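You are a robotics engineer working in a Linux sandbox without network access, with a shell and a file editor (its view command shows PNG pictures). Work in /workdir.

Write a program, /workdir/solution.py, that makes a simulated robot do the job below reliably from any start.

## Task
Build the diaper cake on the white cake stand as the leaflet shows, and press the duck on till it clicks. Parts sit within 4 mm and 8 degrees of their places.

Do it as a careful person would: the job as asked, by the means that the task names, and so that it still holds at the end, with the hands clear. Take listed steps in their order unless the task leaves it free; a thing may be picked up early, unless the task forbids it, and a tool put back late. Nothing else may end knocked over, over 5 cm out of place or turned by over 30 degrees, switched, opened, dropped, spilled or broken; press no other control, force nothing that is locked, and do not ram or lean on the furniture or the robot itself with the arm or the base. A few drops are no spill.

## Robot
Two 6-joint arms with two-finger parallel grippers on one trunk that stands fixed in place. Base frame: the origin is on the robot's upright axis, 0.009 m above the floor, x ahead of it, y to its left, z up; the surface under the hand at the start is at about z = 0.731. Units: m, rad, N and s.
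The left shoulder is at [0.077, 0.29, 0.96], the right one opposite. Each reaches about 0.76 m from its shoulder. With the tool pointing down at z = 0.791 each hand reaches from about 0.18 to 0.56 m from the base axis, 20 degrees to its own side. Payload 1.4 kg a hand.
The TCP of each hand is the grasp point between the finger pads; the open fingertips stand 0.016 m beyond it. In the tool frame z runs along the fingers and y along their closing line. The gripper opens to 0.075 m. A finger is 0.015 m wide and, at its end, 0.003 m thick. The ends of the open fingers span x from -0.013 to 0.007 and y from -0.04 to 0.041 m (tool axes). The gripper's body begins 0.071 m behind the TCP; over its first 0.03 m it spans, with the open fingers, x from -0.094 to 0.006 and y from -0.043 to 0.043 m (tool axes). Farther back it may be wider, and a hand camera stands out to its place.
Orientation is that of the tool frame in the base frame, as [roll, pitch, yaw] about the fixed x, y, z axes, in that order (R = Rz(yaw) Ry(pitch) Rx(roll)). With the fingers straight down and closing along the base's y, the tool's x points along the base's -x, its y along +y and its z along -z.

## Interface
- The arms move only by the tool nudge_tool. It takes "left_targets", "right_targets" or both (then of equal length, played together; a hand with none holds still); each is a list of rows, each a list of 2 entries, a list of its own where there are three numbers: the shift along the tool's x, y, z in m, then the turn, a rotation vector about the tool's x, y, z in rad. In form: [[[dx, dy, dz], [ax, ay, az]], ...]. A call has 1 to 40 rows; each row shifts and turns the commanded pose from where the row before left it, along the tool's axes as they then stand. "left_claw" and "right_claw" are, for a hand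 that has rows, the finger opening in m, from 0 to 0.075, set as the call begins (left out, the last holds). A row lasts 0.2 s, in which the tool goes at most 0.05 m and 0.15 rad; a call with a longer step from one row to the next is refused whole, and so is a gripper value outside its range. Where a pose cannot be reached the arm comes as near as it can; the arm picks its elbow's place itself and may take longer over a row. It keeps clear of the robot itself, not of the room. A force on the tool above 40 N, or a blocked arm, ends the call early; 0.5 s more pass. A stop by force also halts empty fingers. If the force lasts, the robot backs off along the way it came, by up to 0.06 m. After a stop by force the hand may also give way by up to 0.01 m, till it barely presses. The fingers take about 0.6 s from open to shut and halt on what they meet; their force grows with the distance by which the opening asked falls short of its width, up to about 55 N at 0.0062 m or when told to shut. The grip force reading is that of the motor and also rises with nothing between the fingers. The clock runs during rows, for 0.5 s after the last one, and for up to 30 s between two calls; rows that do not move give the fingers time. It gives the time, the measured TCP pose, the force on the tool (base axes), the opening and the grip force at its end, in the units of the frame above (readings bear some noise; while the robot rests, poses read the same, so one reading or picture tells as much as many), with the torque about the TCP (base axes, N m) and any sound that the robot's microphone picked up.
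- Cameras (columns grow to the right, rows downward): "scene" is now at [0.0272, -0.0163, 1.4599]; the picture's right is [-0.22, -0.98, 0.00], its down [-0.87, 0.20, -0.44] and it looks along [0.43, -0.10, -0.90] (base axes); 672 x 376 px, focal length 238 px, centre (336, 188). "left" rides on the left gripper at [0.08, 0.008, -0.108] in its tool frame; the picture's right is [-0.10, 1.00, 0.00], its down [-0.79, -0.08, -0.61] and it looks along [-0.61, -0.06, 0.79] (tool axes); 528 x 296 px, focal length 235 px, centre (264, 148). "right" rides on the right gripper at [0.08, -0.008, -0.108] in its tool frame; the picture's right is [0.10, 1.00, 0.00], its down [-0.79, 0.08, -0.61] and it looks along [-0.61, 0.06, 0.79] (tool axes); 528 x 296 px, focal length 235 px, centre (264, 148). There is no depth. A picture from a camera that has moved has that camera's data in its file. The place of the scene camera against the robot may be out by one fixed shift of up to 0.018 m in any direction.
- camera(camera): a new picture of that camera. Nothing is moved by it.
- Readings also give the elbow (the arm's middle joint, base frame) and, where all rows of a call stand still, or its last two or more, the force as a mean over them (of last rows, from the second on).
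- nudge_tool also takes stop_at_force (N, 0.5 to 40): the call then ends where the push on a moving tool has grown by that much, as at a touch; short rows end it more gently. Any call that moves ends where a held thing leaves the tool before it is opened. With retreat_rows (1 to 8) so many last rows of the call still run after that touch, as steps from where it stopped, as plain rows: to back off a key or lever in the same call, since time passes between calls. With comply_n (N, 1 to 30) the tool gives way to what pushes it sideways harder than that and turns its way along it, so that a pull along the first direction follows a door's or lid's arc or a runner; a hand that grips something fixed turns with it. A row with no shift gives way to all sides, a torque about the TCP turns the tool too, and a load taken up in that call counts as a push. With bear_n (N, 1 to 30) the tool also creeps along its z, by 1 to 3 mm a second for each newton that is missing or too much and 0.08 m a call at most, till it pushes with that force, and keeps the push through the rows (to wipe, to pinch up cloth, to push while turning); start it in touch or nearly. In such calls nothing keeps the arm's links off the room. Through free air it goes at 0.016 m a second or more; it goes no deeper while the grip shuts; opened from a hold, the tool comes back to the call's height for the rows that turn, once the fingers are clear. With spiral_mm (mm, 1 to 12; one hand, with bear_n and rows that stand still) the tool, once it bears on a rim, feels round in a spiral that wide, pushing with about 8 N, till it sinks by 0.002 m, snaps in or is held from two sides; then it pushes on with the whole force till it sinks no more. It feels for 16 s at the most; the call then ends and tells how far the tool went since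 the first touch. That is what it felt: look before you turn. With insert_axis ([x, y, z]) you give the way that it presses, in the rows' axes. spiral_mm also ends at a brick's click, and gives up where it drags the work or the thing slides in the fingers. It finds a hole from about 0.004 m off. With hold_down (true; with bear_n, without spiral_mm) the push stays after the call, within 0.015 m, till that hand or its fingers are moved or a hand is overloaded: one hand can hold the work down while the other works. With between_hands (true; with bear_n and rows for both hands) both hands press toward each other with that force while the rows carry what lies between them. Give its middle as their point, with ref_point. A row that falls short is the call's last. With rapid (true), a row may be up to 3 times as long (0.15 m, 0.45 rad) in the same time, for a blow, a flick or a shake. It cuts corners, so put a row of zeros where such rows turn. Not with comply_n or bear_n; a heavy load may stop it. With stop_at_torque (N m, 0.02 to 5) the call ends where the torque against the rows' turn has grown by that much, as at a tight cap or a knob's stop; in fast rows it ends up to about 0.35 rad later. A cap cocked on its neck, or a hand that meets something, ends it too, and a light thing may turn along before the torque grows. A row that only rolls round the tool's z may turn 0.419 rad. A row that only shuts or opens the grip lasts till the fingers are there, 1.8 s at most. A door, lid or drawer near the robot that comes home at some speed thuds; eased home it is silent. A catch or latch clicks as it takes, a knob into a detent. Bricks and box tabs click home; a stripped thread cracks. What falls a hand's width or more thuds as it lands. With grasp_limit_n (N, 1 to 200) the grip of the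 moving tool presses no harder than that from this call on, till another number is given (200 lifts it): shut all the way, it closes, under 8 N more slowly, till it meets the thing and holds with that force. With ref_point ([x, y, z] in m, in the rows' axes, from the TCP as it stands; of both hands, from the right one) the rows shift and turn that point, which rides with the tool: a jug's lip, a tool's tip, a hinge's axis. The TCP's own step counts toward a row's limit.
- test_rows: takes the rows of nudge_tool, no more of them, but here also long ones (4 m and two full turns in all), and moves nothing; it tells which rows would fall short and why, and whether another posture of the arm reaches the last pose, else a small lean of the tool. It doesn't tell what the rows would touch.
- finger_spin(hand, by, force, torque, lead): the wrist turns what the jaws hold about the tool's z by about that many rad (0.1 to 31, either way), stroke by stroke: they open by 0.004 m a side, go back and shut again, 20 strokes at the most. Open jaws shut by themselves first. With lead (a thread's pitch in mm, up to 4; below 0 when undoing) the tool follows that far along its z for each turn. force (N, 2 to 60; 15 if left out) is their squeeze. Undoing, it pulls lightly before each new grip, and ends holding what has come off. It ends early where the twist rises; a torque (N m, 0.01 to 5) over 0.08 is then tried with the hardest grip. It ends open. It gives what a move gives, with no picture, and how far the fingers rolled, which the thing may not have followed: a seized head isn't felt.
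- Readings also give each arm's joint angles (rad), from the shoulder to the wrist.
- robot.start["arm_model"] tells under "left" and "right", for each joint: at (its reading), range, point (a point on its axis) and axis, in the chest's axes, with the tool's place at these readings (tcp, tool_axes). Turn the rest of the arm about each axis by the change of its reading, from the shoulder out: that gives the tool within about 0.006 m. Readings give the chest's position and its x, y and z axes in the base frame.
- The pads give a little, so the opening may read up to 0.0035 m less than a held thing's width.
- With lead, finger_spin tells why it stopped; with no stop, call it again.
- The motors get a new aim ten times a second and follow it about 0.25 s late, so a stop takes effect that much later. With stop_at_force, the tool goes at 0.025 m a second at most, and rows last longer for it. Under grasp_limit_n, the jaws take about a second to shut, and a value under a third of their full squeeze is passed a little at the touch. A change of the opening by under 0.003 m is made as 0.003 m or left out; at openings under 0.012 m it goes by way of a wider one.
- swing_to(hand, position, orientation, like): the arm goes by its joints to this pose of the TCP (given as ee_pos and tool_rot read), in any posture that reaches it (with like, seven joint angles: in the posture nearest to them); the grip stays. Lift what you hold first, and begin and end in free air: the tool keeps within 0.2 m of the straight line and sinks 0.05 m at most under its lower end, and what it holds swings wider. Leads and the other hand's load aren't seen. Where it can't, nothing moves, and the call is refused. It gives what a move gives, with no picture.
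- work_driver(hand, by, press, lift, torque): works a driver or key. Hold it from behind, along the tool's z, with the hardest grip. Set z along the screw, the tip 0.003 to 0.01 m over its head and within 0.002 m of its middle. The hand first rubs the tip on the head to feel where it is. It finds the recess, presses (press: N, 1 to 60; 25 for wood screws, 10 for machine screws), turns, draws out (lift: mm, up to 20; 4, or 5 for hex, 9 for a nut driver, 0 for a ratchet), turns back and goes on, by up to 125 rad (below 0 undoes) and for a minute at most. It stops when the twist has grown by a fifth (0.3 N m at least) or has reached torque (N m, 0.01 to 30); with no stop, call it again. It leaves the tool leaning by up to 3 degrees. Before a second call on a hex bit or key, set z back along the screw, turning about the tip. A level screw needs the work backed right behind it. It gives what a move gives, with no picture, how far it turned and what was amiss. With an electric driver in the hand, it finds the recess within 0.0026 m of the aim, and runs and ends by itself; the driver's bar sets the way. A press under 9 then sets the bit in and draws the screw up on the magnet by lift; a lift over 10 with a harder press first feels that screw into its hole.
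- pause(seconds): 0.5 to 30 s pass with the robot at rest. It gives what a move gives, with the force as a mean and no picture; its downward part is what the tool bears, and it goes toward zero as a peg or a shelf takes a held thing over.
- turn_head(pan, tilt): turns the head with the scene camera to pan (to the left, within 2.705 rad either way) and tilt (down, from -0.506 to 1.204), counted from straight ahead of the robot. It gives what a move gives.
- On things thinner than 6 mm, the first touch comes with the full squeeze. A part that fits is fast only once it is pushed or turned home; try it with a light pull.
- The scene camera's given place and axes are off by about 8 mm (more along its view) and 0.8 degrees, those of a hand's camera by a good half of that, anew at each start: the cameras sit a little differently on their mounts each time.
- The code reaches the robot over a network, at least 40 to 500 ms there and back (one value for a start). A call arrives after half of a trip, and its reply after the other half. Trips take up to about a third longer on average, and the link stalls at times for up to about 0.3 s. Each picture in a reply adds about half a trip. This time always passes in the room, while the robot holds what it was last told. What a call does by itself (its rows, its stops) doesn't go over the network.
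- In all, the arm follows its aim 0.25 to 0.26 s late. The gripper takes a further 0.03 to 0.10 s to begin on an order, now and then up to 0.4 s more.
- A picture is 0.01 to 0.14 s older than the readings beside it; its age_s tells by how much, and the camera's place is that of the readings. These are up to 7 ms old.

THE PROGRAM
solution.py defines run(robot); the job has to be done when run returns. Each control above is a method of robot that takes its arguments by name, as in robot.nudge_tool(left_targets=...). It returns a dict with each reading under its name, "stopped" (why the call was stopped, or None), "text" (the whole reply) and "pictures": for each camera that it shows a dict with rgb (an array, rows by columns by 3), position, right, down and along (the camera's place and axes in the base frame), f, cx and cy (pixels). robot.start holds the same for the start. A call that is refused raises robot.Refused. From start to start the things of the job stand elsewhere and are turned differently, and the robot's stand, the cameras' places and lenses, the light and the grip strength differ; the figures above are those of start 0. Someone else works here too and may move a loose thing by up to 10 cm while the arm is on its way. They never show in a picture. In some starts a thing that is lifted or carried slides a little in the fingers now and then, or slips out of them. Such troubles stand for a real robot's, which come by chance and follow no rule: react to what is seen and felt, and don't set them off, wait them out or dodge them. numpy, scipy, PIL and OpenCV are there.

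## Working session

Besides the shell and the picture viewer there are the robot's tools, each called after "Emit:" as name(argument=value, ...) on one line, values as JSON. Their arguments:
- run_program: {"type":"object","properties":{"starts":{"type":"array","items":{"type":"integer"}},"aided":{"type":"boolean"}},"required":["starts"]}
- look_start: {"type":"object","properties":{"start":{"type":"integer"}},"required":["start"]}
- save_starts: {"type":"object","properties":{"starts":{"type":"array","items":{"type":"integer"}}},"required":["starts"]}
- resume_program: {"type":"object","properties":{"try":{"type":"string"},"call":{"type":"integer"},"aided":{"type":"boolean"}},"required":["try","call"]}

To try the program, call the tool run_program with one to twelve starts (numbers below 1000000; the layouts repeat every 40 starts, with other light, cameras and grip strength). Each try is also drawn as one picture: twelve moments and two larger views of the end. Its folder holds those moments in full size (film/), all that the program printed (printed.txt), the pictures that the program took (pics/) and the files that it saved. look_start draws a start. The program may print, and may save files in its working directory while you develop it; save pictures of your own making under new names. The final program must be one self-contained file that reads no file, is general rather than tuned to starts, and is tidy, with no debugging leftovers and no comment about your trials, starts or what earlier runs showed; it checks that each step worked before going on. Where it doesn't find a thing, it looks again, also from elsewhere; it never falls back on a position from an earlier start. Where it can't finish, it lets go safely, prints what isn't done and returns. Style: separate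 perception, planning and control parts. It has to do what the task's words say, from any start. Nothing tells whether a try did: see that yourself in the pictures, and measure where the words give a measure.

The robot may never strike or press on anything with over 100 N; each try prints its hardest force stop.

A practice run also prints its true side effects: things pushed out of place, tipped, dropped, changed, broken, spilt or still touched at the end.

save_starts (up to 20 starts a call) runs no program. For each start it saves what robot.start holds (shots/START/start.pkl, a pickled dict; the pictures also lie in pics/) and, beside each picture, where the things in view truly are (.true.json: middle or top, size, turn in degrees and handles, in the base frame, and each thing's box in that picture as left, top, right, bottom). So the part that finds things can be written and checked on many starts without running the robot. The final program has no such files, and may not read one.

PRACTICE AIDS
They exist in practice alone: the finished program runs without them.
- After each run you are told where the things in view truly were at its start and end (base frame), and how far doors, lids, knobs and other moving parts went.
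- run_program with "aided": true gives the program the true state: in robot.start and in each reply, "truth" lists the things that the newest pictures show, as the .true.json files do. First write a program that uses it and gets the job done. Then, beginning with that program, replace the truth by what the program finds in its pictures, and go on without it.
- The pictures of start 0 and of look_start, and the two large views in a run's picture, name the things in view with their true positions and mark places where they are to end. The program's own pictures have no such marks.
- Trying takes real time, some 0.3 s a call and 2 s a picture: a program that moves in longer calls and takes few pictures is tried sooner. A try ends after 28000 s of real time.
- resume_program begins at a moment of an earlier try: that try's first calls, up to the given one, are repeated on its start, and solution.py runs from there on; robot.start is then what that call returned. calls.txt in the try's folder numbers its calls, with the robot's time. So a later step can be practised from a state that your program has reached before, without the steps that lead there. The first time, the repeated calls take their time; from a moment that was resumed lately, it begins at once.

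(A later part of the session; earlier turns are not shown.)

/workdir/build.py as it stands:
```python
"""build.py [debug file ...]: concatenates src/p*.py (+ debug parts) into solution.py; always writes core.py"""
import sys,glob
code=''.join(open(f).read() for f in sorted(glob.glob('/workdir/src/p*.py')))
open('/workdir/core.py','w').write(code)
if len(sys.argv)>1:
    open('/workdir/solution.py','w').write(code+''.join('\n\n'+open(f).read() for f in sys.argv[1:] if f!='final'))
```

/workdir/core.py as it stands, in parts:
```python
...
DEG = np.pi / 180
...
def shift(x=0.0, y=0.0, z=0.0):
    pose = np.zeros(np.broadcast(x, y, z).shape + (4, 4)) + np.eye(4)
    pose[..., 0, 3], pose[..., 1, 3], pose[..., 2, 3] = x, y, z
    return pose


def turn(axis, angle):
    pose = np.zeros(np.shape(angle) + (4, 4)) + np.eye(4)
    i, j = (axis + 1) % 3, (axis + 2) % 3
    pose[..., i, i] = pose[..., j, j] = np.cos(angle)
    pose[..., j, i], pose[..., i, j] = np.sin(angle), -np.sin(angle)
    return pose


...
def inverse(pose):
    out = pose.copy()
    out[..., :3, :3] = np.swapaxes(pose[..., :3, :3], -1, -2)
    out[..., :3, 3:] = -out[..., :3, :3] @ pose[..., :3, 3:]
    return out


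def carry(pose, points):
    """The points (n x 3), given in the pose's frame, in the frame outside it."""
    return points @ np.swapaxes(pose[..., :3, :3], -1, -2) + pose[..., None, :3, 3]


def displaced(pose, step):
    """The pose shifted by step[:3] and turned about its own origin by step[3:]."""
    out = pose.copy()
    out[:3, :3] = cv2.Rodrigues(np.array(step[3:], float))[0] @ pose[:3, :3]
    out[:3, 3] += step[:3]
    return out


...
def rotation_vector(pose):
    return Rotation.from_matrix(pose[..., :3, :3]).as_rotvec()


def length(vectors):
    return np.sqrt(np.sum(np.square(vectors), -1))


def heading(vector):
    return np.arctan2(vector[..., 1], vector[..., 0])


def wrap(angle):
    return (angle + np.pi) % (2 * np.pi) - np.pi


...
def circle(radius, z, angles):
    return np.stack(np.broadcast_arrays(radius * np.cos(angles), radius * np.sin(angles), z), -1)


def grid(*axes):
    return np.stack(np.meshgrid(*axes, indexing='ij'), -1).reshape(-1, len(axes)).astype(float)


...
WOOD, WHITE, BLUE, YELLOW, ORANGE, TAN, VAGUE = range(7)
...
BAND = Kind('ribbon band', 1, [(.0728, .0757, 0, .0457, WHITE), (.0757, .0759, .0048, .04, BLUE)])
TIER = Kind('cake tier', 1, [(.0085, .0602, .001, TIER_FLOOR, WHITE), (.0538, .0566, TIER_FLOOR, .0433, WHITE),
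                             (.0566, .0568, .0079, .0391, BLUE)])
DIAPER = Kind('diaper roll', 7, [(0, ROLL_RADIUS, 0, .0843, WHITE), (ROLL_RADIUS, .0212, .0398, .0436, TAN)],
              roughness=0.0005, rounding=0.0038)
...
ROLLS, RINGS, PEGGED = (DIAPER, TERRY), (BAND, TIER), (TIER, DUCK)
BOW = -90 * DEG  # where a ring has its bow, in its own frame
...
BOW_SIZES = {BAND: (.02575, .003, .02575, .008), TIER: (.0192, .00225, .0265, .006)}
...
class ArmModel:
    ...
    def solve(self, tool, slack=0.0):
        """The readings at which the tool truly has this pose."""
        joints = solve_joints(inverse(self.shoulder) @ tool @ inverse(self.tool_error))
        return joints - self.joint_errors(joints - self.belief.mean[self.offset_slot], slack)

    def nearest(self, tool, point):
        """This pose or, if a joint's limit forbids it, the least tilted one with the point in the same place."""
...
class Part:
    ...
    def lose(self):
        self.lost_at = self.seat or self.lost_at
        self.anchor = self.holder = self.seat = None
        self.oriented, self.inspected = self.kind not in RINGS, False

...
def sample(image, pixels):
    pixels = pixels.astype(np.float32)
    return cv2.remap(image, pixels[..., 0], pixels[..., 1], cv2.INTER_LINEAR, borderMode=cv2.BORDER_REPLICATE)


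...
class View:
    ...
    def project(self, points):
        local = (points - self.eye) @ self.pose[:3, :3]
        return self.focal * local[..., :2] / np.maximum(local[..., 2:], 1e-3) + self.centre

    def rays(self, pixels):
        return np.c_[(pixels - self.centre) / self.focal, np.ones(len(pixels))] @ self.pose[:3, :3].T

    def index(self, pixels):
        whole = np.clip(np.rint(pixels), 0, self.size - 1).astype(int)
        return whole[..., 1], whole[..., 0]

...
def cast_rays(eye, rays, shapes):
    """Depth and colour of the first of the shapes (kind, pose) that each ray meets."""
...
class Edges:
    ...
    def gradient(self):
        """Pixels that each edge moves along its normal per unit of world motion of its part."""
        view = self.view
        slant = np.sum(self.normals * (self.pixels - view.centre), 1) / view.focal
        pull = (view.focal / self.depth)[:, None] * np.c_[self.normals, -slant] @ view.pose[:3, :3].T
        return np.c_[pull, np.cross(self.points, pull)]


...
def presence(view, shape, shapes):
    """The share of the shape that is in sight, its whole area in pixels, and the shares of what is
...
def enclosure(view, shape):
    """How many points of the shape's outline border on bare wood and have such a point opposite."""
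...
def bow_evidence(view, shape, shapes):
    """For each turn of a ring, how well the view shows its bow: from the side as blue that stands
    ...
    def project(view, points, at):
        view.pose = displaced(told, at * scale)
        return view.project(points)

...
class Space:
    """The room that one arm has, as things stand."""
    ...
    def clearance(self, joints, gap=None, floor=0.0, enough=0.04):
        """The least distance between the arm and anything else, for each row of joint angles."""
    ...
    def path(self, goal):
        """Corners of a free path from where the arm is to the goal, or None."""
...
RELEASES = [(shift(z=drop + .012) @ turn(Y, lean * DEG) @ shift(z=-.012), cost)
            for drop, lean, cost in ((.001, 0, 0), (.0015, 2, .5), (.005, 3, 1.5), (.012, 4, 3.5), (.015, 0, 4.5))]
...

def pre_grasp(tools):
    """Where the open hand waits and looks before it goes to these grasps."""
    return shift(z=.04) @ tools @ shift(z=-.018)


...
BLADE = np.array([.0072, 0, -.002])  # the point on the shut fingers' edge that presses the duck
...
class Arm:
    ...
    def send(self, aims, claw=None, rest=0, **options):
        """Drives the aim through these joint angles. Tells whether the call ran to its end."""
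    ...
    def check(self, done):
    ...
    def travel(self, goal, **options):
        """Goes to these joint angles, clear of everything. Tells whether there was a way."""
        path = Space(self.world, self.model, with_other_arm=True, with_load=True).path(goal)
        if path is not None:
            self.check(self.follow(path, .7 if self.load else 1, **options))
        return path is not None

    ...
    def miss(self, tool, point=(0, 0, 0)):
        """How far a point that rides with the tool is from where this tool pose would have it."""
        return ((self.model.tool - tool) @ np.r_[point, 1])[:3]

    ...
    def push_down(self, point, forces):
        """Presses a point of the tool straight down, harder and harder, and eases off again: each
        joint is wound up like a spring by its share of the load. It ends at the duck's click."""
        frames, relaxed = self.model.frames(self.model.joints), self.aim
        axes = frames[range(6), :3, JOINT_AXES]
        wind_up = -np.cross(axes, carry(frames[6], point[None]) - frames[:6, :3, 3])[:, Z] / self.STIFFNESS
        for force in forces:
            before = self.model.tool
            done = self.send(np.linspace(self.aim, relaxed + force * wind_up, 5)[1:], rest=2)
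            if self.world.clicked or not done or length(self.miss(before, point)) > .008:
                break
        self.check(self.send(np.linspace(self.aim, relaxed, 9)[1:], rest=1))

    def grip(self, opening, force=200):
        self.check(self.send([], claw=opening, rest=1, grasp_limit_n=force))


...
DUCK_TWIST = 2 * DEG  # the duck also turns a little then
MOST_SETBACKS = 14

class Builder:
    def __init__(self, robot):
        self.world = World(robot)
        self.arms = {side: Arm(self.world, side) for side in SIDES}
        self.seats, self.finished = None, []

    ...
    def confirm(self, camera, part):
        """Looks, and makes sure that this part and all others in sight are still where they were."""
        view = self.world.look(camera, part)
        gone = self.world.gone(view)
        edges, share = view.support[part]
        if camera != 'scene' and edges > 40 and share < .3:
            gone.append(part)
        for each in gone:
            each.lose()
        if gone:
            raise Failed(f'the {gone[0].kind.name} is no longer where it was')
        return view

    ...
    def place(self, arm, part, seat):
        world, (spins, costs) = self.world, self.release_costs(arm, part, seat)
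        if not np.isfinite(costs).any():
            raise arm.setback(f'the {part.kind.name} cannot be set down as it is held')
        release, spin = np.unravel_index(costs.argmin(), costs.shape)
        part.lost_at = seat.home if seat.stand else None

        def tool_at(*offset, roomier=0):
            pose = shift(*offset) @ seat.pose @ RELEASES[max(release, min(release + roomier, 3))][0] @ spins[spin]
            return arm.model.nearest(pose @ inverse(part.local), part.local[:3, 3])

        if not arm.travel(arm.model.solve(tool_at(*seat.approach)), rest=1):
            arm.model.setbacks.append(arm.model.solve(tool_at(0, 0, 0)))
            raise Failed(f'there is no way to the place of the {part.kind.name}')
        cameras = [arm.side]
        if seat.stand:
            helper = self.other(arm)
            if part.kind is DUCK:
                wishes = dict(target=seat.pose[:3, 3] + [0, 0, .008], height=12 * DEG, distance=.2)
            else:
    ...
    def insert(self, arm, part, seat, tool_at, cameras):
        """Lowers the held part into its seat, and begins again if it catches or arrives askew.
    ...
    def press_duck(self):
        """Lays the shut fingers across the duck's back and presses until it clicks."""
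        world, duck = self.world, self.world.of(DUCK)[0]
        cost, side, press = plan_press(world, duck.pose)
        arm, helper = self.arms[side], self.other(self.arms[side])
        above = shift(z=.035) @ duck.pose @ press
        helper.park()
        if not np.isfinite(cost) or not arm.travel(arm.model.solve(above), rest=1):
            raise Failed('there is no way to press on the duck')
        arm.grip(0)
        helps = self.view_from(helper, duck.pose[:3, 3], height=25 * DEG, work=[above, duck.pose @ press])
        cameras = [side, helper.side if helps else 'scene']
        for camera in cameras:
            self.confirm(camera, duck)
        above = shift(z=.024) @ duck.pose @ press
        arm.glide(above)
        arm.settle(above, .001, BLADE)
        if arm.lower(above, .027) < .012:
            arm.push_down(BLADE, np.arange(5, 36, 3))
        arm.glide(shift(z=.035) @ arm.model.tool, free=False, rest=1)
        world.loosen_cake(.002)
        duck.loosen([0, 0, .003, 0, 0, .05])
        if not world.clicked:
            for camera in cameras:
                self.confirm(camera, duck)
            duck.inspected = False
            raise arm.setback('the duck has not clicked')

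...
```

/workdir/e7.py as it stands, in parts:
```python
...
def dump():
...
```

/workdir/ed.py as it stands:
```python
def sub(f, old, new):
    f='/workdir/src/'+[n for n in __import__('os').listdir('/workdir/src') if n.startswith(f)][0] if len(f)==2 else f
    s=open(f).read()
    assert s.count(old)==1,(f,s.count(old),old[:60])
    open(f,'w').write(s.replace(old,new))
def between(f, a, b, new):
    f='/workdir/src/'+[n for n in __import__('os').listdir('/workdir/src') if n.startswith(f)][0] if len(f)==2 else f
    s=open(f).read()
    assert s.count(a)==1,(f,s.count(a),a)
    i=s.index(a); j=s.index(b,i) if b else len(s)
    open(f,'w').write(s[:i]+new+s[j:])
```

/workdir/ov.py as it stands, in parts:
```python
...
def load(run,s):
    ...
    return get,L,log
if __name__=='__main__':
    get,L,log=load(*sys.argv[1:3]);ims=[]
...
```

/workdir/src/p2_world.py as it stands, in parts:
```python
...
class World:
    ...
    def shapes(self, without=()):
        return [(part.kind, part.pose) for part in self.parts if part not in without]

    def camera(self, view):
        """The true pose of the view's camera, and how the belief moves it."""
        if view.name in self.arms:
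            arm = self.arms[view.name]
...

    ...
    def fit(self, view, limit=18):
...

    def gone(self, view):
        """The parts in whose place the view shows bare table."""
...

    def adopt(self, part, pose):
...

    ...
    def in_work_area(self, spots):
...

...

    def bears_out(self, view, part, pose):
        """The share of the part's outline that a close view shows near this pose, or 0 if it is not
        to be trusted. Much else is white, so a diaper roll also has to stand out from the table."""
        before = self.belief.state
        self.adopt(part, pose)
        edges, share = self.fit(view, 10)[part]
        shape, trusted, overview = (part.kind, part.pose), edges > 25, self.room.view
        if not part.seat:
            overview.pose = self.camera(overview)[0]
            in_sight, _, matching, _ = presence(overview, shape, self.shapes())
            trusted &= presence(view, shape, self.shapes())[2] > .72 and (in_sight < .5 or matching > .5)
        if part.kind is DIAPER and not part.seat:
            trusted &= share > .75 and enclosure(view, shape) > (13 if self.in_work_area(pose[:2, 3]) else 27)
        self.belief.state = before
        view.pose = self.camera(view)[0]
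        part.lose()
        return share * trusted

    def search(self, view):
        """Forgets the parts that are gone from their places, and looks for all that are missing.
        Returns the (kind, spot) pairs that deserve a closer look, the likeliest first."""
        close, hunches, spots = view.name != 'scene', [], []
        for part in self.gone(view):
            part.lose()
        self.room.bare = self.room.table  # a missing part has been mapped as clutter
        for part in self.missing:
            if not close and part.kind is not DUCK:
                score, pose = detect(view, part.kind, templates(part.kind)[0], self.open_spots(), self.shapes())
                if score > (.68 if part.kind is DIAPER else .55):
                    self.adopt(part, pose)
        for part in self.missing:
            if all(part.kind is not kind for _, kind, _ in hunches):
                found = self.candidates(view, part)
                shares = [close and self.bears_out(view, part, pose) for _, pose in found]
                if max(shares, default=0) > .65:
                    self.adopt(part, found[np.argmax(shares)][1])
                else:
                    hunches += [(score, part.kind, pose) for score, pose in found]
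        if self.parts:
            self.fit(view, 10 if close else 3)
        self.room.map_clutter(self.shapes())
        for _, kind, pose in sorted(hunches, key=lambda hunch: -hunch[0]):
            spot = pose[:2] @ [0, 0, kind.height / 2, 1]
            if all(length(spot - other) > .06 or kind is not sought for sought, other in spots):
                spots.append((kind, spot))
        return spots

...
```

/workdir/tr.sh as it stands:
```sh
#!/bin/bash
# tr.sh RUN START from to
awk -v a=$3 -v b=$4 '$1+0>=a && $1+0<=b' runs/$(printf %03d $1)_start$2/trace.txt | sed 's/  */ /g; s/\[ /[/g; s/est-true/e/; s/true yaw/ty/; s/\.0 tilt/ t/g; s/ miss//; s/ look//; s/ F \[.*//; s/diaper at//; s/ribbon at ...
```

```bash
cd /workdir && python - <<'EOF'
import sys; sys.path.insert(0,'/workdir')
from ed import *
between('p2','    def bears_out(self','    def search(self','''    def merit(self, view, part, pose):
        """How well a close view and the overview bear out the part near this pose, or 0 if it is not
        to be trusted. Much else is white, so a diaper roll also has to stand out from the table.
        Seen lengthwise a lying roll looks much like a standing one, which is the likelier."""
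        before = self.belief.state
        self.adopt(part, pose)
        edges, share = self.fit(view, 10)[part]
        shape, trusted, overview = (part.kind, part.pose), edges > 25 and share > .65, self.room.view
        overview.pose = self.camera(overview)[0]
        in_sight, _, matching, _ = presence(overview, shape, self.shapes())
        matching = .9 if in_sight < .5 or part.seat else matching
        if not part.seat:
            trusted &= presence(view, shape, self.shapes())[2] > .72 and matching > .5
        if part.kind is DIAPER and not part.seat:
            trusted &= share > .75 and enclosure(view, shape) > (13 if self.in_work_area(pose[:2, 3]) else 27)
        self.belief.state = before
        view.pose = self.camera(view)[0]
        part.lose()
        return trusted * (share + matching + .1 * (part.kind in ROLLS) * pose[Z, Z])

''')
sub('p2','''                shares = [close and self.bears_out(view, part, pose) for _, pose in found]
                if max(shares, default=0) > .65:
                    self.adopt(part, found[np.argmax(shares)][1])''','''                merits = [close and self.merit(view, part, pose) for _, pose in found]
                if any(merits):
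                    self.adopt(part, found[np.argmax(merits)][1])''')
sub('p5','''        self.seats, self.finished = None, []''','''        self.seats, self.finished, self.doubted = None, [], []''')
sub('p5','''        """Looks, and makes sure that this part and all others in sight are still where they were."""''',
'''        """Looks, and makes sure that this part and all others in sight are still where they were.
        A loose part that fits the view only in part is looked for anew, once."""''')
sub('p5','''        if camera != 'scene' and edges > 40 and share < .3:
            gone.append(part)
''','''        if camera != 'scene' and edges > 40 and share < (.3 if part.seat or part in self.doubted else .72):
            gone.append(part)
            self.doubted.append(part)
''')
# press
between('p4','        for force in forces:','    def grip(self','''        for force in forces:
            before, loaded = self.model.tool, self.model.joints
            done = self.send(np.linspace(self.aim, relaxed + force * wind_up, 5)[1:], rest=2)
            if self.reply['stopped']:  # the aim is then where the joints stood before they sprang back
                self.aim = loaded
            if self.world.clicked or not done or length(self.miss(before, point)) > .008:
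                break
        self.check(self.send(np.linspace(self.aim, relaxed, 9)[1:], rest=1))

''')
sub('p5','arm.push_down(BLADE, np.arange(5, 36, 3))','arm.push_down(BLADE, PRESS_FORCES)')
sub('p5','MOST_SETBACKS = 14','PRESS_FORCES = (5, 8, 11, 14, 17, 22, 28, 35)\nMOST_SETBACKS = 14')
# hold
sub('p3','''def pre_grasp(tools):''','''def clear_hold(space, pose, planned, seen):
    """A part's pose in the hand as it is seen, but turned back toward the planned one as far as it
    takes to keep the hand clear of things when the part is brought to this pose."""
    back = rotation_vector(planned @ inverse(seen))
    holds = np.array([displaced(seen, np.r_[0, 0, 0, share * back]) for share in np.linspace(0, 1, 7)])
    clear = space.clearance(space.model.solve(pose @ inverse(holds)))
    return holds[np.argmax(clear > min(clear[-1], 0) - .002)]


def pre_grasp(tools):''')
between('p5','        def tool_at(*offset, roomier=0):','        if not arm.travel(arm.model.solve(tool_at(*seat.approach))','''        def tool_at(*offset, roomier=0):
            pose = seat.pose @ RELEASES[max(release, min(release + roomier, 3))][0] @ spins[spin]
            hold = clear_hold(Space(world, arm.model), pose, planned, part.local)
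            return arm.model.nearest(shift(*offset) @ pose @ inverse(hold), hold[:3, 3])

''')
sub('p5','''        part.lost_at = seat.home if seat.stand else None
''','''        part.lost_at, planned = seat.home if seat.stand else None, part.local
''')
EOF
cat ed.py; ./tr.sh 24 54 708 760 | cut -c1-130
```

```text
def sub(f, old, new):
    f='/workdir/src/'+[n for n in __import__('os').listdir('/workdir/src') if n.startswith(f)][0] if len(f)==2 else f
    s=open(f).read()
    assert s.count(old)==1,(f,s.count(old),old[:60])
    open(f,'w').write(s.replace(old,new))
def between(f, a, b, new):
    f='/workdir/src/'+[n for n in __import__('os').listdir('/workdir/src') if n.startswith(f)][0] if len(f)==2 else f
    s=open(f).read()
    assert s.count(a)==1,(f,s.count(a),a)
    i=s.index(a); j=s.index(b,i) if b else len(s)
    open(f,'w').write(s[:i]+new+s[j:])
711 glide [2.4 -0.1 4.9] z 236
712 right all 157 0.98 part 55 0.95  [4.2 2.8 250.8] yaw 119 tilt 15.2 e [3.2 0.8 -4.2] ty 125 t 4
713 left all 304 0.93 part 45 0.84  [-3.4 2.3 255.3] yaw 119 tilt 14.9 e [-4.4 0.3 0.3] ty 125 t 4
721 settle [1.1 1.3 -4.9]
722 glide [1.6 2.3 1.5] z 234
723 glide [2.1 3.6 5.9] z 229
724 glide [4.2 7.1 6.5] z 229
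725 glide [4.2 6.9 6.6] z 229
731 glide [2.4 2.7 -4. ] z 241
732 right all 0 0.00 part 0 0.00  [4. 4.1 244.7] yaw 124 tilt 4.6 e [7. 8.1 0.7] ty 132 t 3
733 left all 287 0.91 part 36 0.83  [-6.2 -5. 243.6] yaw 125 tilt 4.8 e [-3.2 -1. -0.4] ty 132 t 3
741 settle [1.2 2.4 -8.1]
742 glide [2.2 3.7 -1.8] z 236
743 glide [3. 4.9 2.6] z 231
744 glide [2.9 4.8 5.7] z 228
745 glide [0.6 6.4 4.4] z 228
746 glide [0.6 6.3 3.8] z 228
752 right all 100 0.09 part 1 0.00  [6.3 7.9 235.5] yaw 124 tilt 3.3 e [9.3 9.9 -0.5] ty 132 t 6
753 left all 243 0.75 part 49 0.18  [5.4 7.8 235.5] yaw 124 tilt 3.0 e [8.4 9.8 -0.5] ty 132 t 6
754 grip (np.float64(0.07200000000000001),) 0.0717 0.0
755 glide [2.1 -1.5 5.3] z 254
756 glide [5. -4.7 1.9] z 266
757 right all 105 0.76 part 48 1.00  [1.4 -0.3 233. ] yaw 133 tilt 0.0 e [1.4 -0.3 -1. ] ty 134 t 0
758 left all 279 0.80 part 33 0.79  [0.6 -0.5 233. ] yaw 133 tilt 0.0 e [0.6 -0.5 -1. ] ty 134 t 0
758 RELEASED misfit 1.19  [0.6 -0.5 233. ] yaw 133 tilt 0.0 e [0.6 -0.5 -1. ] ty 134 t 0
```

```bash
cd /workdir && ./tr.sh 24 54 683 711 | cut -c1-130; echo; grep -E "BOW|FAILED|RELEASED.*(cake t|ribbon|duck)|PICK.*(tier|band|duck)" runs/024_start62/trace.txt | cut -c1-150
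```

```text
683 glide [-3.8 -2.4 -1.8] z 25
685 settle [-0.4 -1.1 1. ]
686 grip (0, 20) 0.052 15.8
687 glide [-3.3 -1.1 1.9] z 53
688 right all 120 1.00 part 118 1.00  [1.4 -383.5 49.7] yaw 96 tilt 107.4 e [0.4 -1.5 0.7] ty 96 t 108
688 PLACE cake [0. 0. 200.2] yaw 125
692 scene all 164 0.92 part 13 0.69  [-0.4 1. 250.8] yaw 124 tilt 2.7 e [0.6 -1. -1.2] ty 125 t 4
693 right all 164 0.99 part 71 0.99  [-0.7 0.8 251.1] yaw 124 tilt 2.8 e [0.3 -1.2 -0.9] ty 125 t 4
694 left all 307 0.94 part 49 0.96  [-0.7 0.7 251.3] yaw 124 tilt 2.8 e [0.3 -1.3 -0.7] ty 125 t 4
695 settle [-1.6 -0.6 -1.7]
696 glide [-1.4 0.7 -5. ] z 236
697 right all 194 0.98 part 50 1.00  [-1.2 0.8 243.7] yaw 124 tilt 1.0 e [-0.2 -1.2 -1.3] ty 125 t 2
698 left all 294 0.94 part 43 0.93  [-1.3 0.7 243.6] yaw 124 tilt 1.1 e [-0.3 -1.3 -1.4] ty 125 t 2
700 settle [-0.5 -0.1 -0.4]
701 glide [-0.6 0.2 -3.4] z 230
702 glide [-0.6 -0.1 1.6] z 225
703 glide [-0.8 0. 4.4] z 222
704 glide [-0.5 -0.2 4.2] z 222
705 glide [-0.6 0.1 4.2] z 222
711 glide [2.4 -0.1 4.9] z 236

28 BOW True ribbon at [ 45.6 246.3  22.9] yaw 23 tilt 0.0 est-true [-2.3  0.5 -0.1] true yaw 22.0 tilt 0
28 PICK left ribbon band [646. 283.  23.] pitch 52 q [ 0.2  1.   1.4 -0.1  0.3  0.3] t=251 cpu=41
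81 RELEASED misfit 0.11 ribbon at [ 0.1  0.4 38.9] yaw 37 tilt 0.0 est-true [-0.1 -0.  -0.1] true yaw 36.0 tilt 0
86 BOW True ribbon at [ 0.2  0.4 38.8] yaw 35 tilt 0.0 est-true [-0.1 -0.  -0.2] true yaw 36.0 tilt 0
409 BOW False cake t at [  14.5 -254.1   21.7] yaw 71 tilt 0.0 est-true [ 1.5  0.2 -0.3] true yaw 104.0 tilt 0
409 PICK right cake tier [ 614. -217.   22.] pitch 30 q [ 0.2  1.   1.1  0.5 -0.   0.1] t=825 cpu=63
430 RELEASED misfit 0.51 cake t at [-167.9   83.1   21.7] yaw 161 tilt 0.0 est-true [-1.1  1.1 -0.3] true yaw -167.0 tilt 0
437 BOW True cake t at [-167.3   82.6   21.7] yaw -166 tilt 0.0 est-true [-0.5  0.6 -0.3] true yaw -167.0 tilt 0
437 PICK left cake tier [432. 120.  22.] pitch 0 q [-0.4  1.   1.2  0.9 -0.  -1.3] t=867 cpu=64
458 RELEASED misfit 0.26 cake t at [-168.    81.9   21.7] yaw 70 tilt 0.0 est-true [ 1.  -0.4 -0.3] true yaw 70.0 tilt 0
463 BOW True cake t at [-168.5   82.    21.7] yaw 70 tilt 0.0 est-true [ 0.5 -0.3 -0.3] true yaw 70.0 tilt 0
463 PICK left cake tier [431. 120.  22.] pitch 52 q [-0.7  0.6  2.3 -0.6 -0.4 -0.3] t=910 cpu=65
506 RELEASED misfit 0.10 cake t at [ -0.3  -0.3 127.7] yaw 35 tilt 0.0 est-true [ 0.3 -0.1 -0.3] true yaw 37.0 tilt 0
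513 BOW True cake t at [ -0.5  -0.1 127.7] yaw 29 tilt 0.0 est-true [ 0.1  0.1 -0.3] true yaw 37.0 tilt 0
513 PICK left cake tier [600.  38. 128.] pitch 52 q [-0.4  0.7  1.5 -0.  -0.   0. ] t=988 cpu=67
558 RELEASED misfit 0.16 cake t at [ -0.6  -0.  127.6] yaw 36 tilt 0.0 est-true [ 0.1 -0.8 -0.4] true yaw 43.0 tilt 0
561 BOW True cake t at [ -0.6   0.  127.7] yaw 34 tilt 0.0 est-true [ 0.1 -0.7 -0.3] true yaw 43.0 tilt 0
723 BOW True duck t at [ 120.5 -394.1   17. ] yaw 158 tilt 105.9 
723 PICK right duck topper [ 721. -357.   17.] pitch 48 q [-0.1  1.3  0.9  0.2 -0.2 -0.1] t=1286 cpu=77
750 RELEASED misfit 1.17 duck t at [-162.6  121.4   17. ] yaw 173 tilt 105.9 est-true [-1.6 -0.6 -0. ] true yaw 173.0 tilt 107
750 BOW True duck t at [-162.6  121.4   17. ] yaw 173 tilt 105.9 est-true [-1.6 -0.6 -0. ] true yaw 173.0 tilt 107
750 PICK left duck topper [438. 158.  17.] pitch 17 q [-0.2  0.8  1.7  0.7  0.3 -1.6] t=1320 cpu=78
794 RELEASED misfit 0.05 duck t at [ -0.1   0.2 233. ] yaw 35 tilt 0.0 est-true [-1.1 -0.8 -1. ] true yaw 34.0 tilt 0
800 BOW True duck t at [ -0.2   0.2 233. ] yaw 34 tilt 0.0 est-true [-1.2 -0.8 -1. ] true yaw 34.0 tilt 0
```

```bash
cd /workdir && sed -n '/^BOW_TURNS/,$p' src/p1_see.py; ./tr.sh 24 62 507 513 | cut -c1-60;  ./tr.sh 24 62 559 561 | cut -c1-60; cat t_ev.py | head -30; python - <<'EOF'
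import glob,re,numpy as np
R={}
for f in sorted(glob.glob('/workdir/runs/02[1-4]_*/trace.txt')):
    for l in open(f):
        m=re.match(r'(\d+) BOW True (\w+).*? at \[(.*?)\] yaw (\S+).*true yaw (\S+)',l)
        if m:
            p=np.array(m.group(3).split(),float);e=(float(m.group(4))-float(m.group(5))+180)%360-180
            R.setdefault((m.group(2),bool(np.hypot(*p[:2])<20)),[]).append(int(e))
for k,v in R.items(): print(k,dict(zip(*[x.tolist() for x in np.unique(v,return_counts=True)])))
EOF
```

```text
BOW_TURNS = round_angles(360)


def bow_evidence(view, shape, shapes):
    """For each turn of a ring, how well the view shows its bow: from the side as blue that stands
    out from the ribbon, from the front as a relief on it."""
    kind, pose = shape
    width, height = view.size
    depth, colours = (a.reshape(width, height).T
                      for a in cast_rays(view.eye, view.rays(grid(range(width), range(height))), shapes))
    half_width, proud, middle, half_height = BOW_SIZES[kind]
    bows = pose @ turn(Z, BOW_TURNS + BOW) @ shift(kind.tubes[-1][1], 0, middle)

    out, along, up = grid(np.linspace(-.0004, proud, 5), np.linspace(-1, 1, 61), np.linspace(-1, 1, 15)).T
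    points = carry(bows, np.c_[out, half_width * along, up * (.004 + (half_height - .004) * abs(along))])
    row, column = view.index(view.project(points))
    pixels = np.sort(np.where(view.depth(points) < depth[row, column], row * width + column, 0))
    gain = (3 * view.colours[..., BLUE] - 1).clip(-1, 1) * (view.hidden == 0) * ~ndimage.binary_dilation(colours == BLUE)
    standing_out = np.sum(gain.ravel()[pixels[:, 1:]] * (np.diff(pixels) > 0), 1)

    wing = [[.004, .002], [half_width + .001, .0095], [half_width + .001, -.0095], [.004, -.002], [.004, .002]]
    corners = np.c_[np.full(10, proud + .0005), np.vstack([wing, np.multiply(wing, [-1, 1])])]
    points = carry(bows, np.vstack([np.linspace(a, b, 10, endpoint=False) for a, b in zip(corners, corners[1:])]))
    steps = np.diff(view.project(points), axis=1)
    pixels = view.project(points[:, 1:]) - steps / 2
    ribbon = ndimage.binary_erosion((colours == BLUE) & (view.hidden == 0), iterations=2)
    slopes = np.dstack(np.gradient(np.log(cv2.GaussianBlur(view.rgb.sum(2), (0, 0), .7) + 30)))
    grain = np.median(np.r_[length(slopes[ribbon]), .01]) + .001
    rise = abs(np.sum(sample(slopes, pixels) * steps * [1, -1], -1)) / (grain * length(steps) + 1e-9)
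    in_sight = ribbon[view.index(pixels)] & (view.depth(points[:, 1:]) < depth[view.index(pixels)])
    frontal = np.interp(abs(heading(carry(inverse(bows), view.eye[None])[:, 0])), [45 * DEG, 65 * DEG], [1, 0])
    relief = frontal * np.sum((6 * np.tanh(rise / 6) - 1.8) * length(steps) * in_sight, 1)
    return ndimage.gaussian_filter1d(np.maximum(standing_out + relief, -15), 1.2, mode='wrap')


def best_motion(view, shapes, motions):
    """The number of the rigid motion of the shapes that best lays their outlines on the picture."""
    edges = Edges(view, shapes)
    pixels, normals, (first, second) = edges.pixels[edges.bold], edges.normals[edges.bold], edges.colours[edges.bold].T
    rays = view.rays(np.r_[pixels - 3 * normals, pixels + 3 * normals])
    points = view.eye + rays * np.tile(edges.depth[edges.bold], 2)[:, None]
    right, wrong = np.r_[first, second], np.r_[second, first]
    scores = []
    for motion in motions:
        row, column = view.index(view.project(carry(motion, points)))
        scores.append(np.sum((view.colours[row, column, right] - view.colours[row, column, wrong])
                             * (view.hidden[row, column] == 0)))
    return np.argmax(scores)


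def rough_turn(view, shapes):
    """The turn of the camera that best lays the outlines on the picture."""
    turns = grid(np.arange(-.15, .151, .015), np.arange(-.15, .151, .015), np.arange(-.1, .11, .05)) @ view.pose[:3, :3].T
    return turns[best_motion(view, shapes, (view.pose @ inverse(displaced(view.pose, [0, 0, 0, *each])) for each in turns))]


FINGER_CONTOUR = np.array([[6.5, 23.3, -55.3], [7.5, 19.5, -46], [7.2, 6.2, -14], [7.1, 1.6, 13],
                           [4.5, .2, 16], [-9, 0, 13.4], [-57.3, 2.3, -43.8]]) / 1000


def finger_contour(gap):
    """Points and tangents of the fingers' contour as the hand's own camera sees it."""
    points, tangents = [], []
    for sign in (1, -1):
        corners = (FINGER_CONTOUR + [0, gap / 2, 0]) * [1, sign, 1]
        for start, end, count in zip(corners, corners[1:], (6, 14, 6, 1, 3, 10)[:6 if gap > .03 else 4]):
            points.append(start + (.05 + .9 * (np.arange(count)[:, None] + .5) / count) * (end - start))
            tangents.append(np.tile(sign * (end - start), (count, 1)))
    return np.vstack(points), np.vstack(tangents)


def fit_mount(told, shots):
    """The hand camera's true pose in the tool frame, from (view, finger gap) pairs."""
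    scale, step = all_ways(.0035, .005), np.zeros(6)
    contours = [finger_contour(gap) for _, gap in shots]

    def project(view, points, at):
        view.pose = displaced(told, at * scale)
        return view.project(points)

    for reach in (24, 14, 8, 5, 3):
        matches = []
        for (view, _), (points, tangents) in zip(shots, contours):
            pixels = project(view, points, step)
            along = project(view, points + 1e-3 * tangents, step) - pixels
            normals = along[:, ::-1] * [-1, 1] / length(along)[:, None]
            offsets = np.arange(-reach - 2, reach + 2.1, .25)
            grey = sample(view.rgb.mean(2), pixels[:, None] + offsets[:, None] * normals[:, None])
            rise = np.maximum(grey[:, 12:-4] - grey[:, 4:-12], 0) * soft_step((85 - grey[:, :-16]) / 10)
            weight = rise ** 2 * (abs(np.arange(rise.shape[1]) - rise.argmax(1)[:, None]) < 8)
            found = pixels + normals * (weight @ offsets[8:-8] / (weight.sum(1) + 1e-9))[:, None]
            matches.append((view, points, found, normals * (rise.max(1) > 15)[:, None]))

        def misfit(at):
            return np.concatenate([np.sum((project(v, p, at) - f) * n, 1) / .4 for v, p, f, n in matches] + [at])

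        step = least_squares(misfit, step, loss='soft_l1', f_scale=max(1, reach / 3)).x
    return displaced(told, step * scale)
509 right all 248 0.95 part 161 0.94  [-0.4 -0.2 127.7] yaw 
511 right all 273 0.95 part 152 0.94  [-0.5 -0.1 127.7] yaw 
513 right all 253 0.96 part 161 0.95  [-0.5 -0.1 127.7] yaw 
513 BOW True  [-0.5 -0.1 127.7] yaw 29 tilt 0.0 e [0.1 0.1 -
513 PICK left cake tier [600. 38. 128.] pitch 52 q [-0.4 0.7
561 right all 240 0.96 part 136 0.94  [-0.6 0. 127.7] yaw 36
561 BOW True  [-0.6 0. 127.7] yaw 34 tilt 0.0 e [0.1 -0.7 -0
561 PICK left terry roll [485. -130. 42.] pitch 57 q [-0.8 0
from tools import *
run,n=int(sys.argv[1]),int(sys.argv[2])
log,L=pickle.load(open(f'runs/{run:03d}_start{n}/log.pkl','rb'))
last=None
for l in L:
    T=l[-1];S=[t for t in T if t['name']=='cake stand']
    if not S: continue
    S=S[0];c=np.array(S['centre']);o=[]
    for t in T:
        d=np.array(t['centre'])-c
        if t['name']=='diaper roll' and length(d[:2])<.07 and d[2]<-.035: o.append((round(heading(d)/DEG),round(length(d[:2])*1e3)))
    b=[t['yaw'] for t in T if t['name']=='ribbon band']
    cur=(sorted(o),b,S['yaw'],S['centre'])
    if cur!=last and l[0]>int(sys.argv[3]) and l[0]<int(sys.argv[4]): print(l[0],l[1],*cur)
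    last=cur
('ribbon', False) {-3: 1, -1: 11, 0: 26, 1: 22, 2: 4}
('ribbon', True) {-2: 2, -1: 7, 0: 22, 1: 14, 2: 4}
('cake', False) {-2: 2, -1: 8, 0: 26, 1: 27, 2: 4}
('cake', True) {-9: 1, -8: 1, -4: 1, -2: 3, -1: 8, 0: 9, 1: 15, 2: 7, 3: 1}
('duck', False) {-4: 1, -2: 1, -1: 6, 0: 25, 1: 28, 2: 7}
('duck', True) {-3: 1, -2: 3, -1: 13, 0: 19, 1: 8, 2: 1}
```

```bash
cd /workdir && cat > t_b62.py <<'EOF'
from ov import *
get,L,log=load(24,62);ims=[]
for i in (509,511,513,561):
    v,sh,T=get(i);S=[s for s in sh if s[0] is TIER][0]
    ev=bow_evidence(v,S,sh);y=heading(S[1][:3,0])/DEG;ty=[t['yaw'] for t in T if t['name']=='cake tier'][0]
    k=int(round(ty-y));print(i,'view from bow',round(wrap(heading(v.eye-S[1][:3,3])-ty*DEG-BOW)/DEG),'elev',round(np.arcsin((v.eye-S[1][:3,3])[2]/length(v.eye-S[1][:3,3]))/DEG),ev[np.arange(k-14,k+11,2)].round().astype(int))
    bow=S[1]@turn(Z,(ty-y)*DEG+BOW)@shift(.0568,0,.0265);u=v.project(bow[:3,3]).astype(int)
    im=cv2.resize(v.rgb[...,::-1].astype(np.uint8),None,fx=5,fy=5,interpolation=cv2.INTER_CUBIC)
    for p in v.project(carry(bow,np.array([[.00225,a,b] for a in (-.0192,.0192) for b in (-.006,.006)]))): cv2.circle(im,tuple(np.round((p+.5)*5-.5).astype(int)),2,(0,0,255),-1)
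    im=cv2.getRectSubPix(im,(450,350),tuple((u*5.0).tolist()));ims.append(im[::-1,::-1])
cv2.imwrite('v/a.png',np.vstack([np.hstack(ims[:2]),np.hstack(ims[2:])]))
EOF
python build.py; python t_b62.py
```

```text
509 view from bow -48 elev 19 [ 16  73 116 134 113 112 128 116  94  85  83  79  74]
511 view from bow -67 elev 28 [68 71 72 74 76 78 78 76 72 61 51 49 54]
513 view from bow -46 elev 19 [ 14  69 136 158 132 124 136 119  96  85  79  75  70]
561 view from bow -54 elev 29 [11 46 71 71 55 48 50 50 52 51 46 39 32]
```

View /workdir/v/a.png

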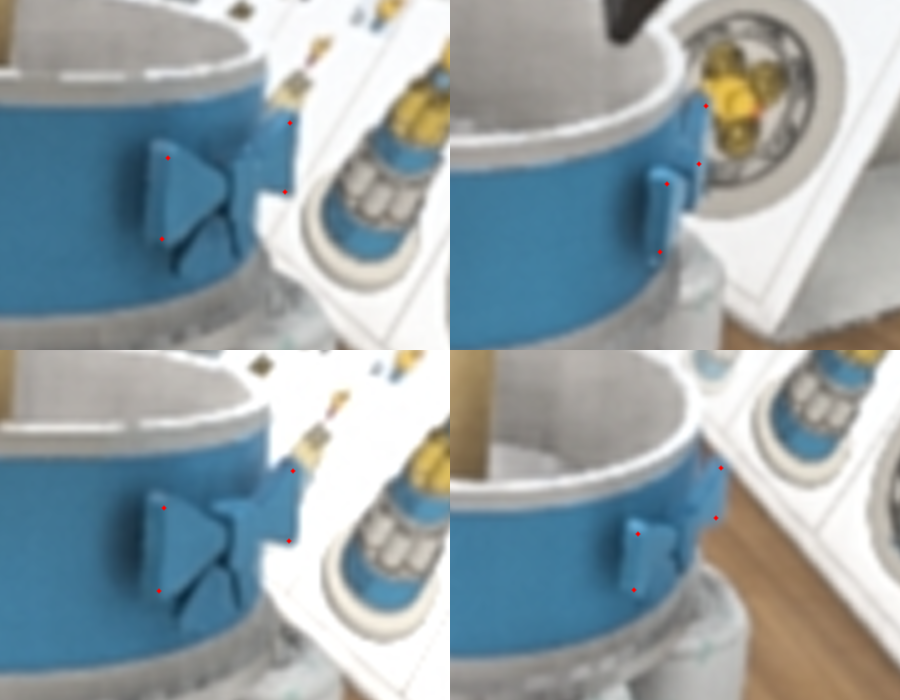

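```bash
cd /workdir && cat > t_bw.py <<'EOF'
from ov import *
import re
def relief(view,kind,pose,depth,colours,turns,back,hh,lim=(45,65),dw=.001):
    half_width, proud, middle, half_height = BOW_SIZES[kind]
    bows = pose @ turn(Z, turns + BOW) @ shift(kind.tubes[-1][1], 0, middle)
    h=.0095 if hh is None else half_height+hh
    wing = [[.004, .002], [half_width + dw, h], [half_width + dw, -h], [.004, -.002], [.004, .002]]
    corners = np.c_[np.full(10, proud + .0005), np.vstack([wing, np.multiply(wing, [-1, 1])])]
    line=np.vstack([np.linspace(a, b, 10, endpoint=False) for a, b in zip(corners, corners[1:])])
    eye=carry(inverse(bows), view.eye[None])
    line=line-np.array([back*proud,0,0])*np.maximum(np.sign(eye[...,Y])*line[:,Y]/half_width,0)[...,None]
    points = carry(bows, line)
    steps = np.diff(view.project(points), axis=1)
    pixels = view.project(points[:, 1:]) - steps / 2
    ribbon = ndimage.binary_erosion((colours == BLUE) & (view.hidden == 0), iterations=2)
    slopes = np.dstack(np.gradient(np.log(cv2.GaussianBlur(view.rgb.sum(2), (0, 0), .7) + 30)))
    grain = np.median(np.r_[length(slopes[ribbon]), .01]) + .001
    rise = abs(np.sum(sample(slopes, pixels) * steps * [1, -1], -1)) / (grain * length(steps) + 1e-9)
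    in_sight = ribbon[view.index(pixels)] & (view.depth(points[:, 1:]) < depth[view.index(pixels)]+.002*bool(back))
    frontal = np.interp(abs(heading(eye[:, 0])), np.array(lim)*DEG, [1, 0])
    return frontal * np.sum((6 * np.tanh(rise / 6) - 1.8) * length(steps) * in_sight, 1)
VAR={'old':(0,None),'b2':(2,None),'b2h':(2,.0015),'b1h':(1,.0015),'b2.4h':(2.4,.0015),'b2h w0':(2,.0015,(45,65),.0003),'b2h far':(2,.0015,(60,80))}
def job(d):
    run,s=int(d[5:8]),int(d.split('start')[1]);R=[];get,L,log=load(run,s);ids=[]
    for l in open(d+'/trace.txt'):
        m=re.match(r'(\d+)\s+look (left|right)',l)
        if m: ids.append(int(m.group(1)));continue
        m=re.match(r'\d+ BOW True (ribbon|cake)',l)
        if m:
            k=BAND if m.group(1)=='ribbon' else TIER
            for i in sorted(set(ids))[-3:]:
                v,sh,T=get(i);S=[x for x in sh if x[0] is k];ty=[t['yaw'] for t in T if t['name']==k.name]
                if not S or not ty or length(v.eye-S[0][1][:3,3])>.33: continue
                P=S[0][1];P=P@turn(Z,ty[0]*DEG-heading(P[:3,0]));w,h=v.size
                depth, colours = (a.reshape(w, h).T for a in cast_rays(v.eye, v.rays(grid(range(w), range(h))), sh))
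                R.append((k.name[0],round(wrap(heading(v.eye-P[:3,3])-ty[0]*DEG-BOW)/DEG),{n:ndimage.gaussian_filter1d(relief(v,k,P,depth,colours,np.arange(-15,16)*DEG,*a),1.2) for n,a in VAR.items()}))
        ids=[]
    return R
if __name__=='__main__':
    from multiprocessing import Pool
    with Pool(2) as pool: R=sum(pool.map(job,sorted(glob.glob('runs/02[1-4]_*')),1),[])
    pickle.dump(R,open('bw.pkl','wb'))
    for k in 'rc':
      for lo,hi in ((0,20),(20,40),(40,62),(62,78)):
        Q=[r for r in R if r[0]==k and lo<=abs(r[1])<hi];o=[]
        for n in VAR:
            e=np.array([(r[2][n].argmax()-15)*np.sign(r[1]+.1) for r in Q if r[2][n].max()>5] or [0]);o.append(f'{n}: {e.mean():.1f}±{e.std():.1f} bad {(abs(e)>3).sum()} pk {np.mean([r[2][n].max() for r in Q]):.0f}')
        print(k,lo,len(Q),' | '.join(o))
EOF
time python t_bw.py
```

```text
r 0 35 old: -0.1±1.1 bad 1 pk 33 | b2: 0.3±1.4 bad 1 pk 14 | b2h: 0.3±1.4 bad 1 pk 14 | b1h: 0.4±1.5 bad 2 pk 17 | b2.4h: -1.7±5.4 bad 3 pk 1 | b2h w0: 0.2±1.1 bad 0 pk 16 | b2h far: 0.3±1.4 bad 1 pk 13
r 20 26 old: 0.8±0.7 bad 0 pk 59 | b2: 1.3±1.4 bad 1 pk 40 | b2h: 1.3±1.4 bad 1 pk 40 | b1h: 0.3±1.9 bad 4 pk 43 | b2.4h: 1.6±1.4 bad 1 pk 31 | b2h w0: 1.5±1.6 bad 3 pk 42 | b2h far: -0.0±2.9 bad 2 pk 50
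r 40 25 old: 7.8±5.3 bad 9 pk 12 | b2: 4.6±3.4 bad 6 pk 8 | b2h: 4.6±3.4 bad 6 pk 8 | b1h: 6.5±3.8 bad 9 pk 10 | b2.4h: 6.3±2.6 bad 6 pk 7 | b2h w0: 4.8±3.2 bad 7 pk 9 | b2h far: 2.3±1.7 bad 4 pk 35
r 62 49 old: 0.0±0.0 bad 0 pk 0 | b2: 0.0±0.0 bad 0 pk 0 | b2h: 0.0±0.0 bad 0 pk 0 | b1h: 0.0±0.0 bad 0 pk 0 | b2.4h: 0.0±0.0 bad 0 pk 0 | b2h w0: 0.0±0.0 bad 0 pk 0 | b2h far: 7.5±1.7 bad 4 pk 2
c 0 39 old: 0.6±0.6 bad 0 pk 30 | b2: 0.1±1.7 bad 3 pk 16 | b2h: 0.2±1.0 bad 0 pk 31 | b1h: 0.3±1.4 bad 1 pk 28 | b2.4h: 0.6±0.8 bad 0 pk 22 | b2h w0: 0.5±1.0 bad 0 pk 28 | b2h far: 0.2±1.0 bad 0 pk 31
c 20 41 old: 1.8±1.9 bad 4 pk 74 | b2: 0.5±3.4 bad 10 pk 46 | b2h: 0.7±2.2 bad 6 pk 59 | b1h: 1.1±2.6 bad 7 pk 56 | b2.4h: 1.1±2.4 bad 7 pk 52 | b2h w0: 1.1±2.1 bad 7 pk 59 | b2h far: -0.1±1.4 bad 2 pk 65
c 40 37 old: 7.2±4.4 bad 24 pk 36 | b2: 5.2±2.2 bad 24 pk 27 | b2h: 4.7±3.1 bad 17 pk 26 | b1h: 5.1±4.3 bad 21 pk 28 | b2.4h: 4.5±2.7 bad 18 pk 25 | b2h w0: 5.0±2.9 bad 23 pk 28 | b2h far: 2.1±3.3 bad 14 pk 73
c 62 52 old: 0.0±0.0 bad 0 pk 0 | b2: 0.0±0.0 bad 0 pk 0 | b2h: 0.0±0.0 bad 0 pk 0 | b1h: 0.0±0.0 bad 0 pk 0 | b2.4h: 0.0±0.0 bad 0 pk 0 | b2h w0: 0.0±0.0 bad 0 pk 0 | b2h far: 9.2±2.7 bad 13 pk 5
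real	0m43.726s
user	1m23.335s
sys	0m2.958s
```

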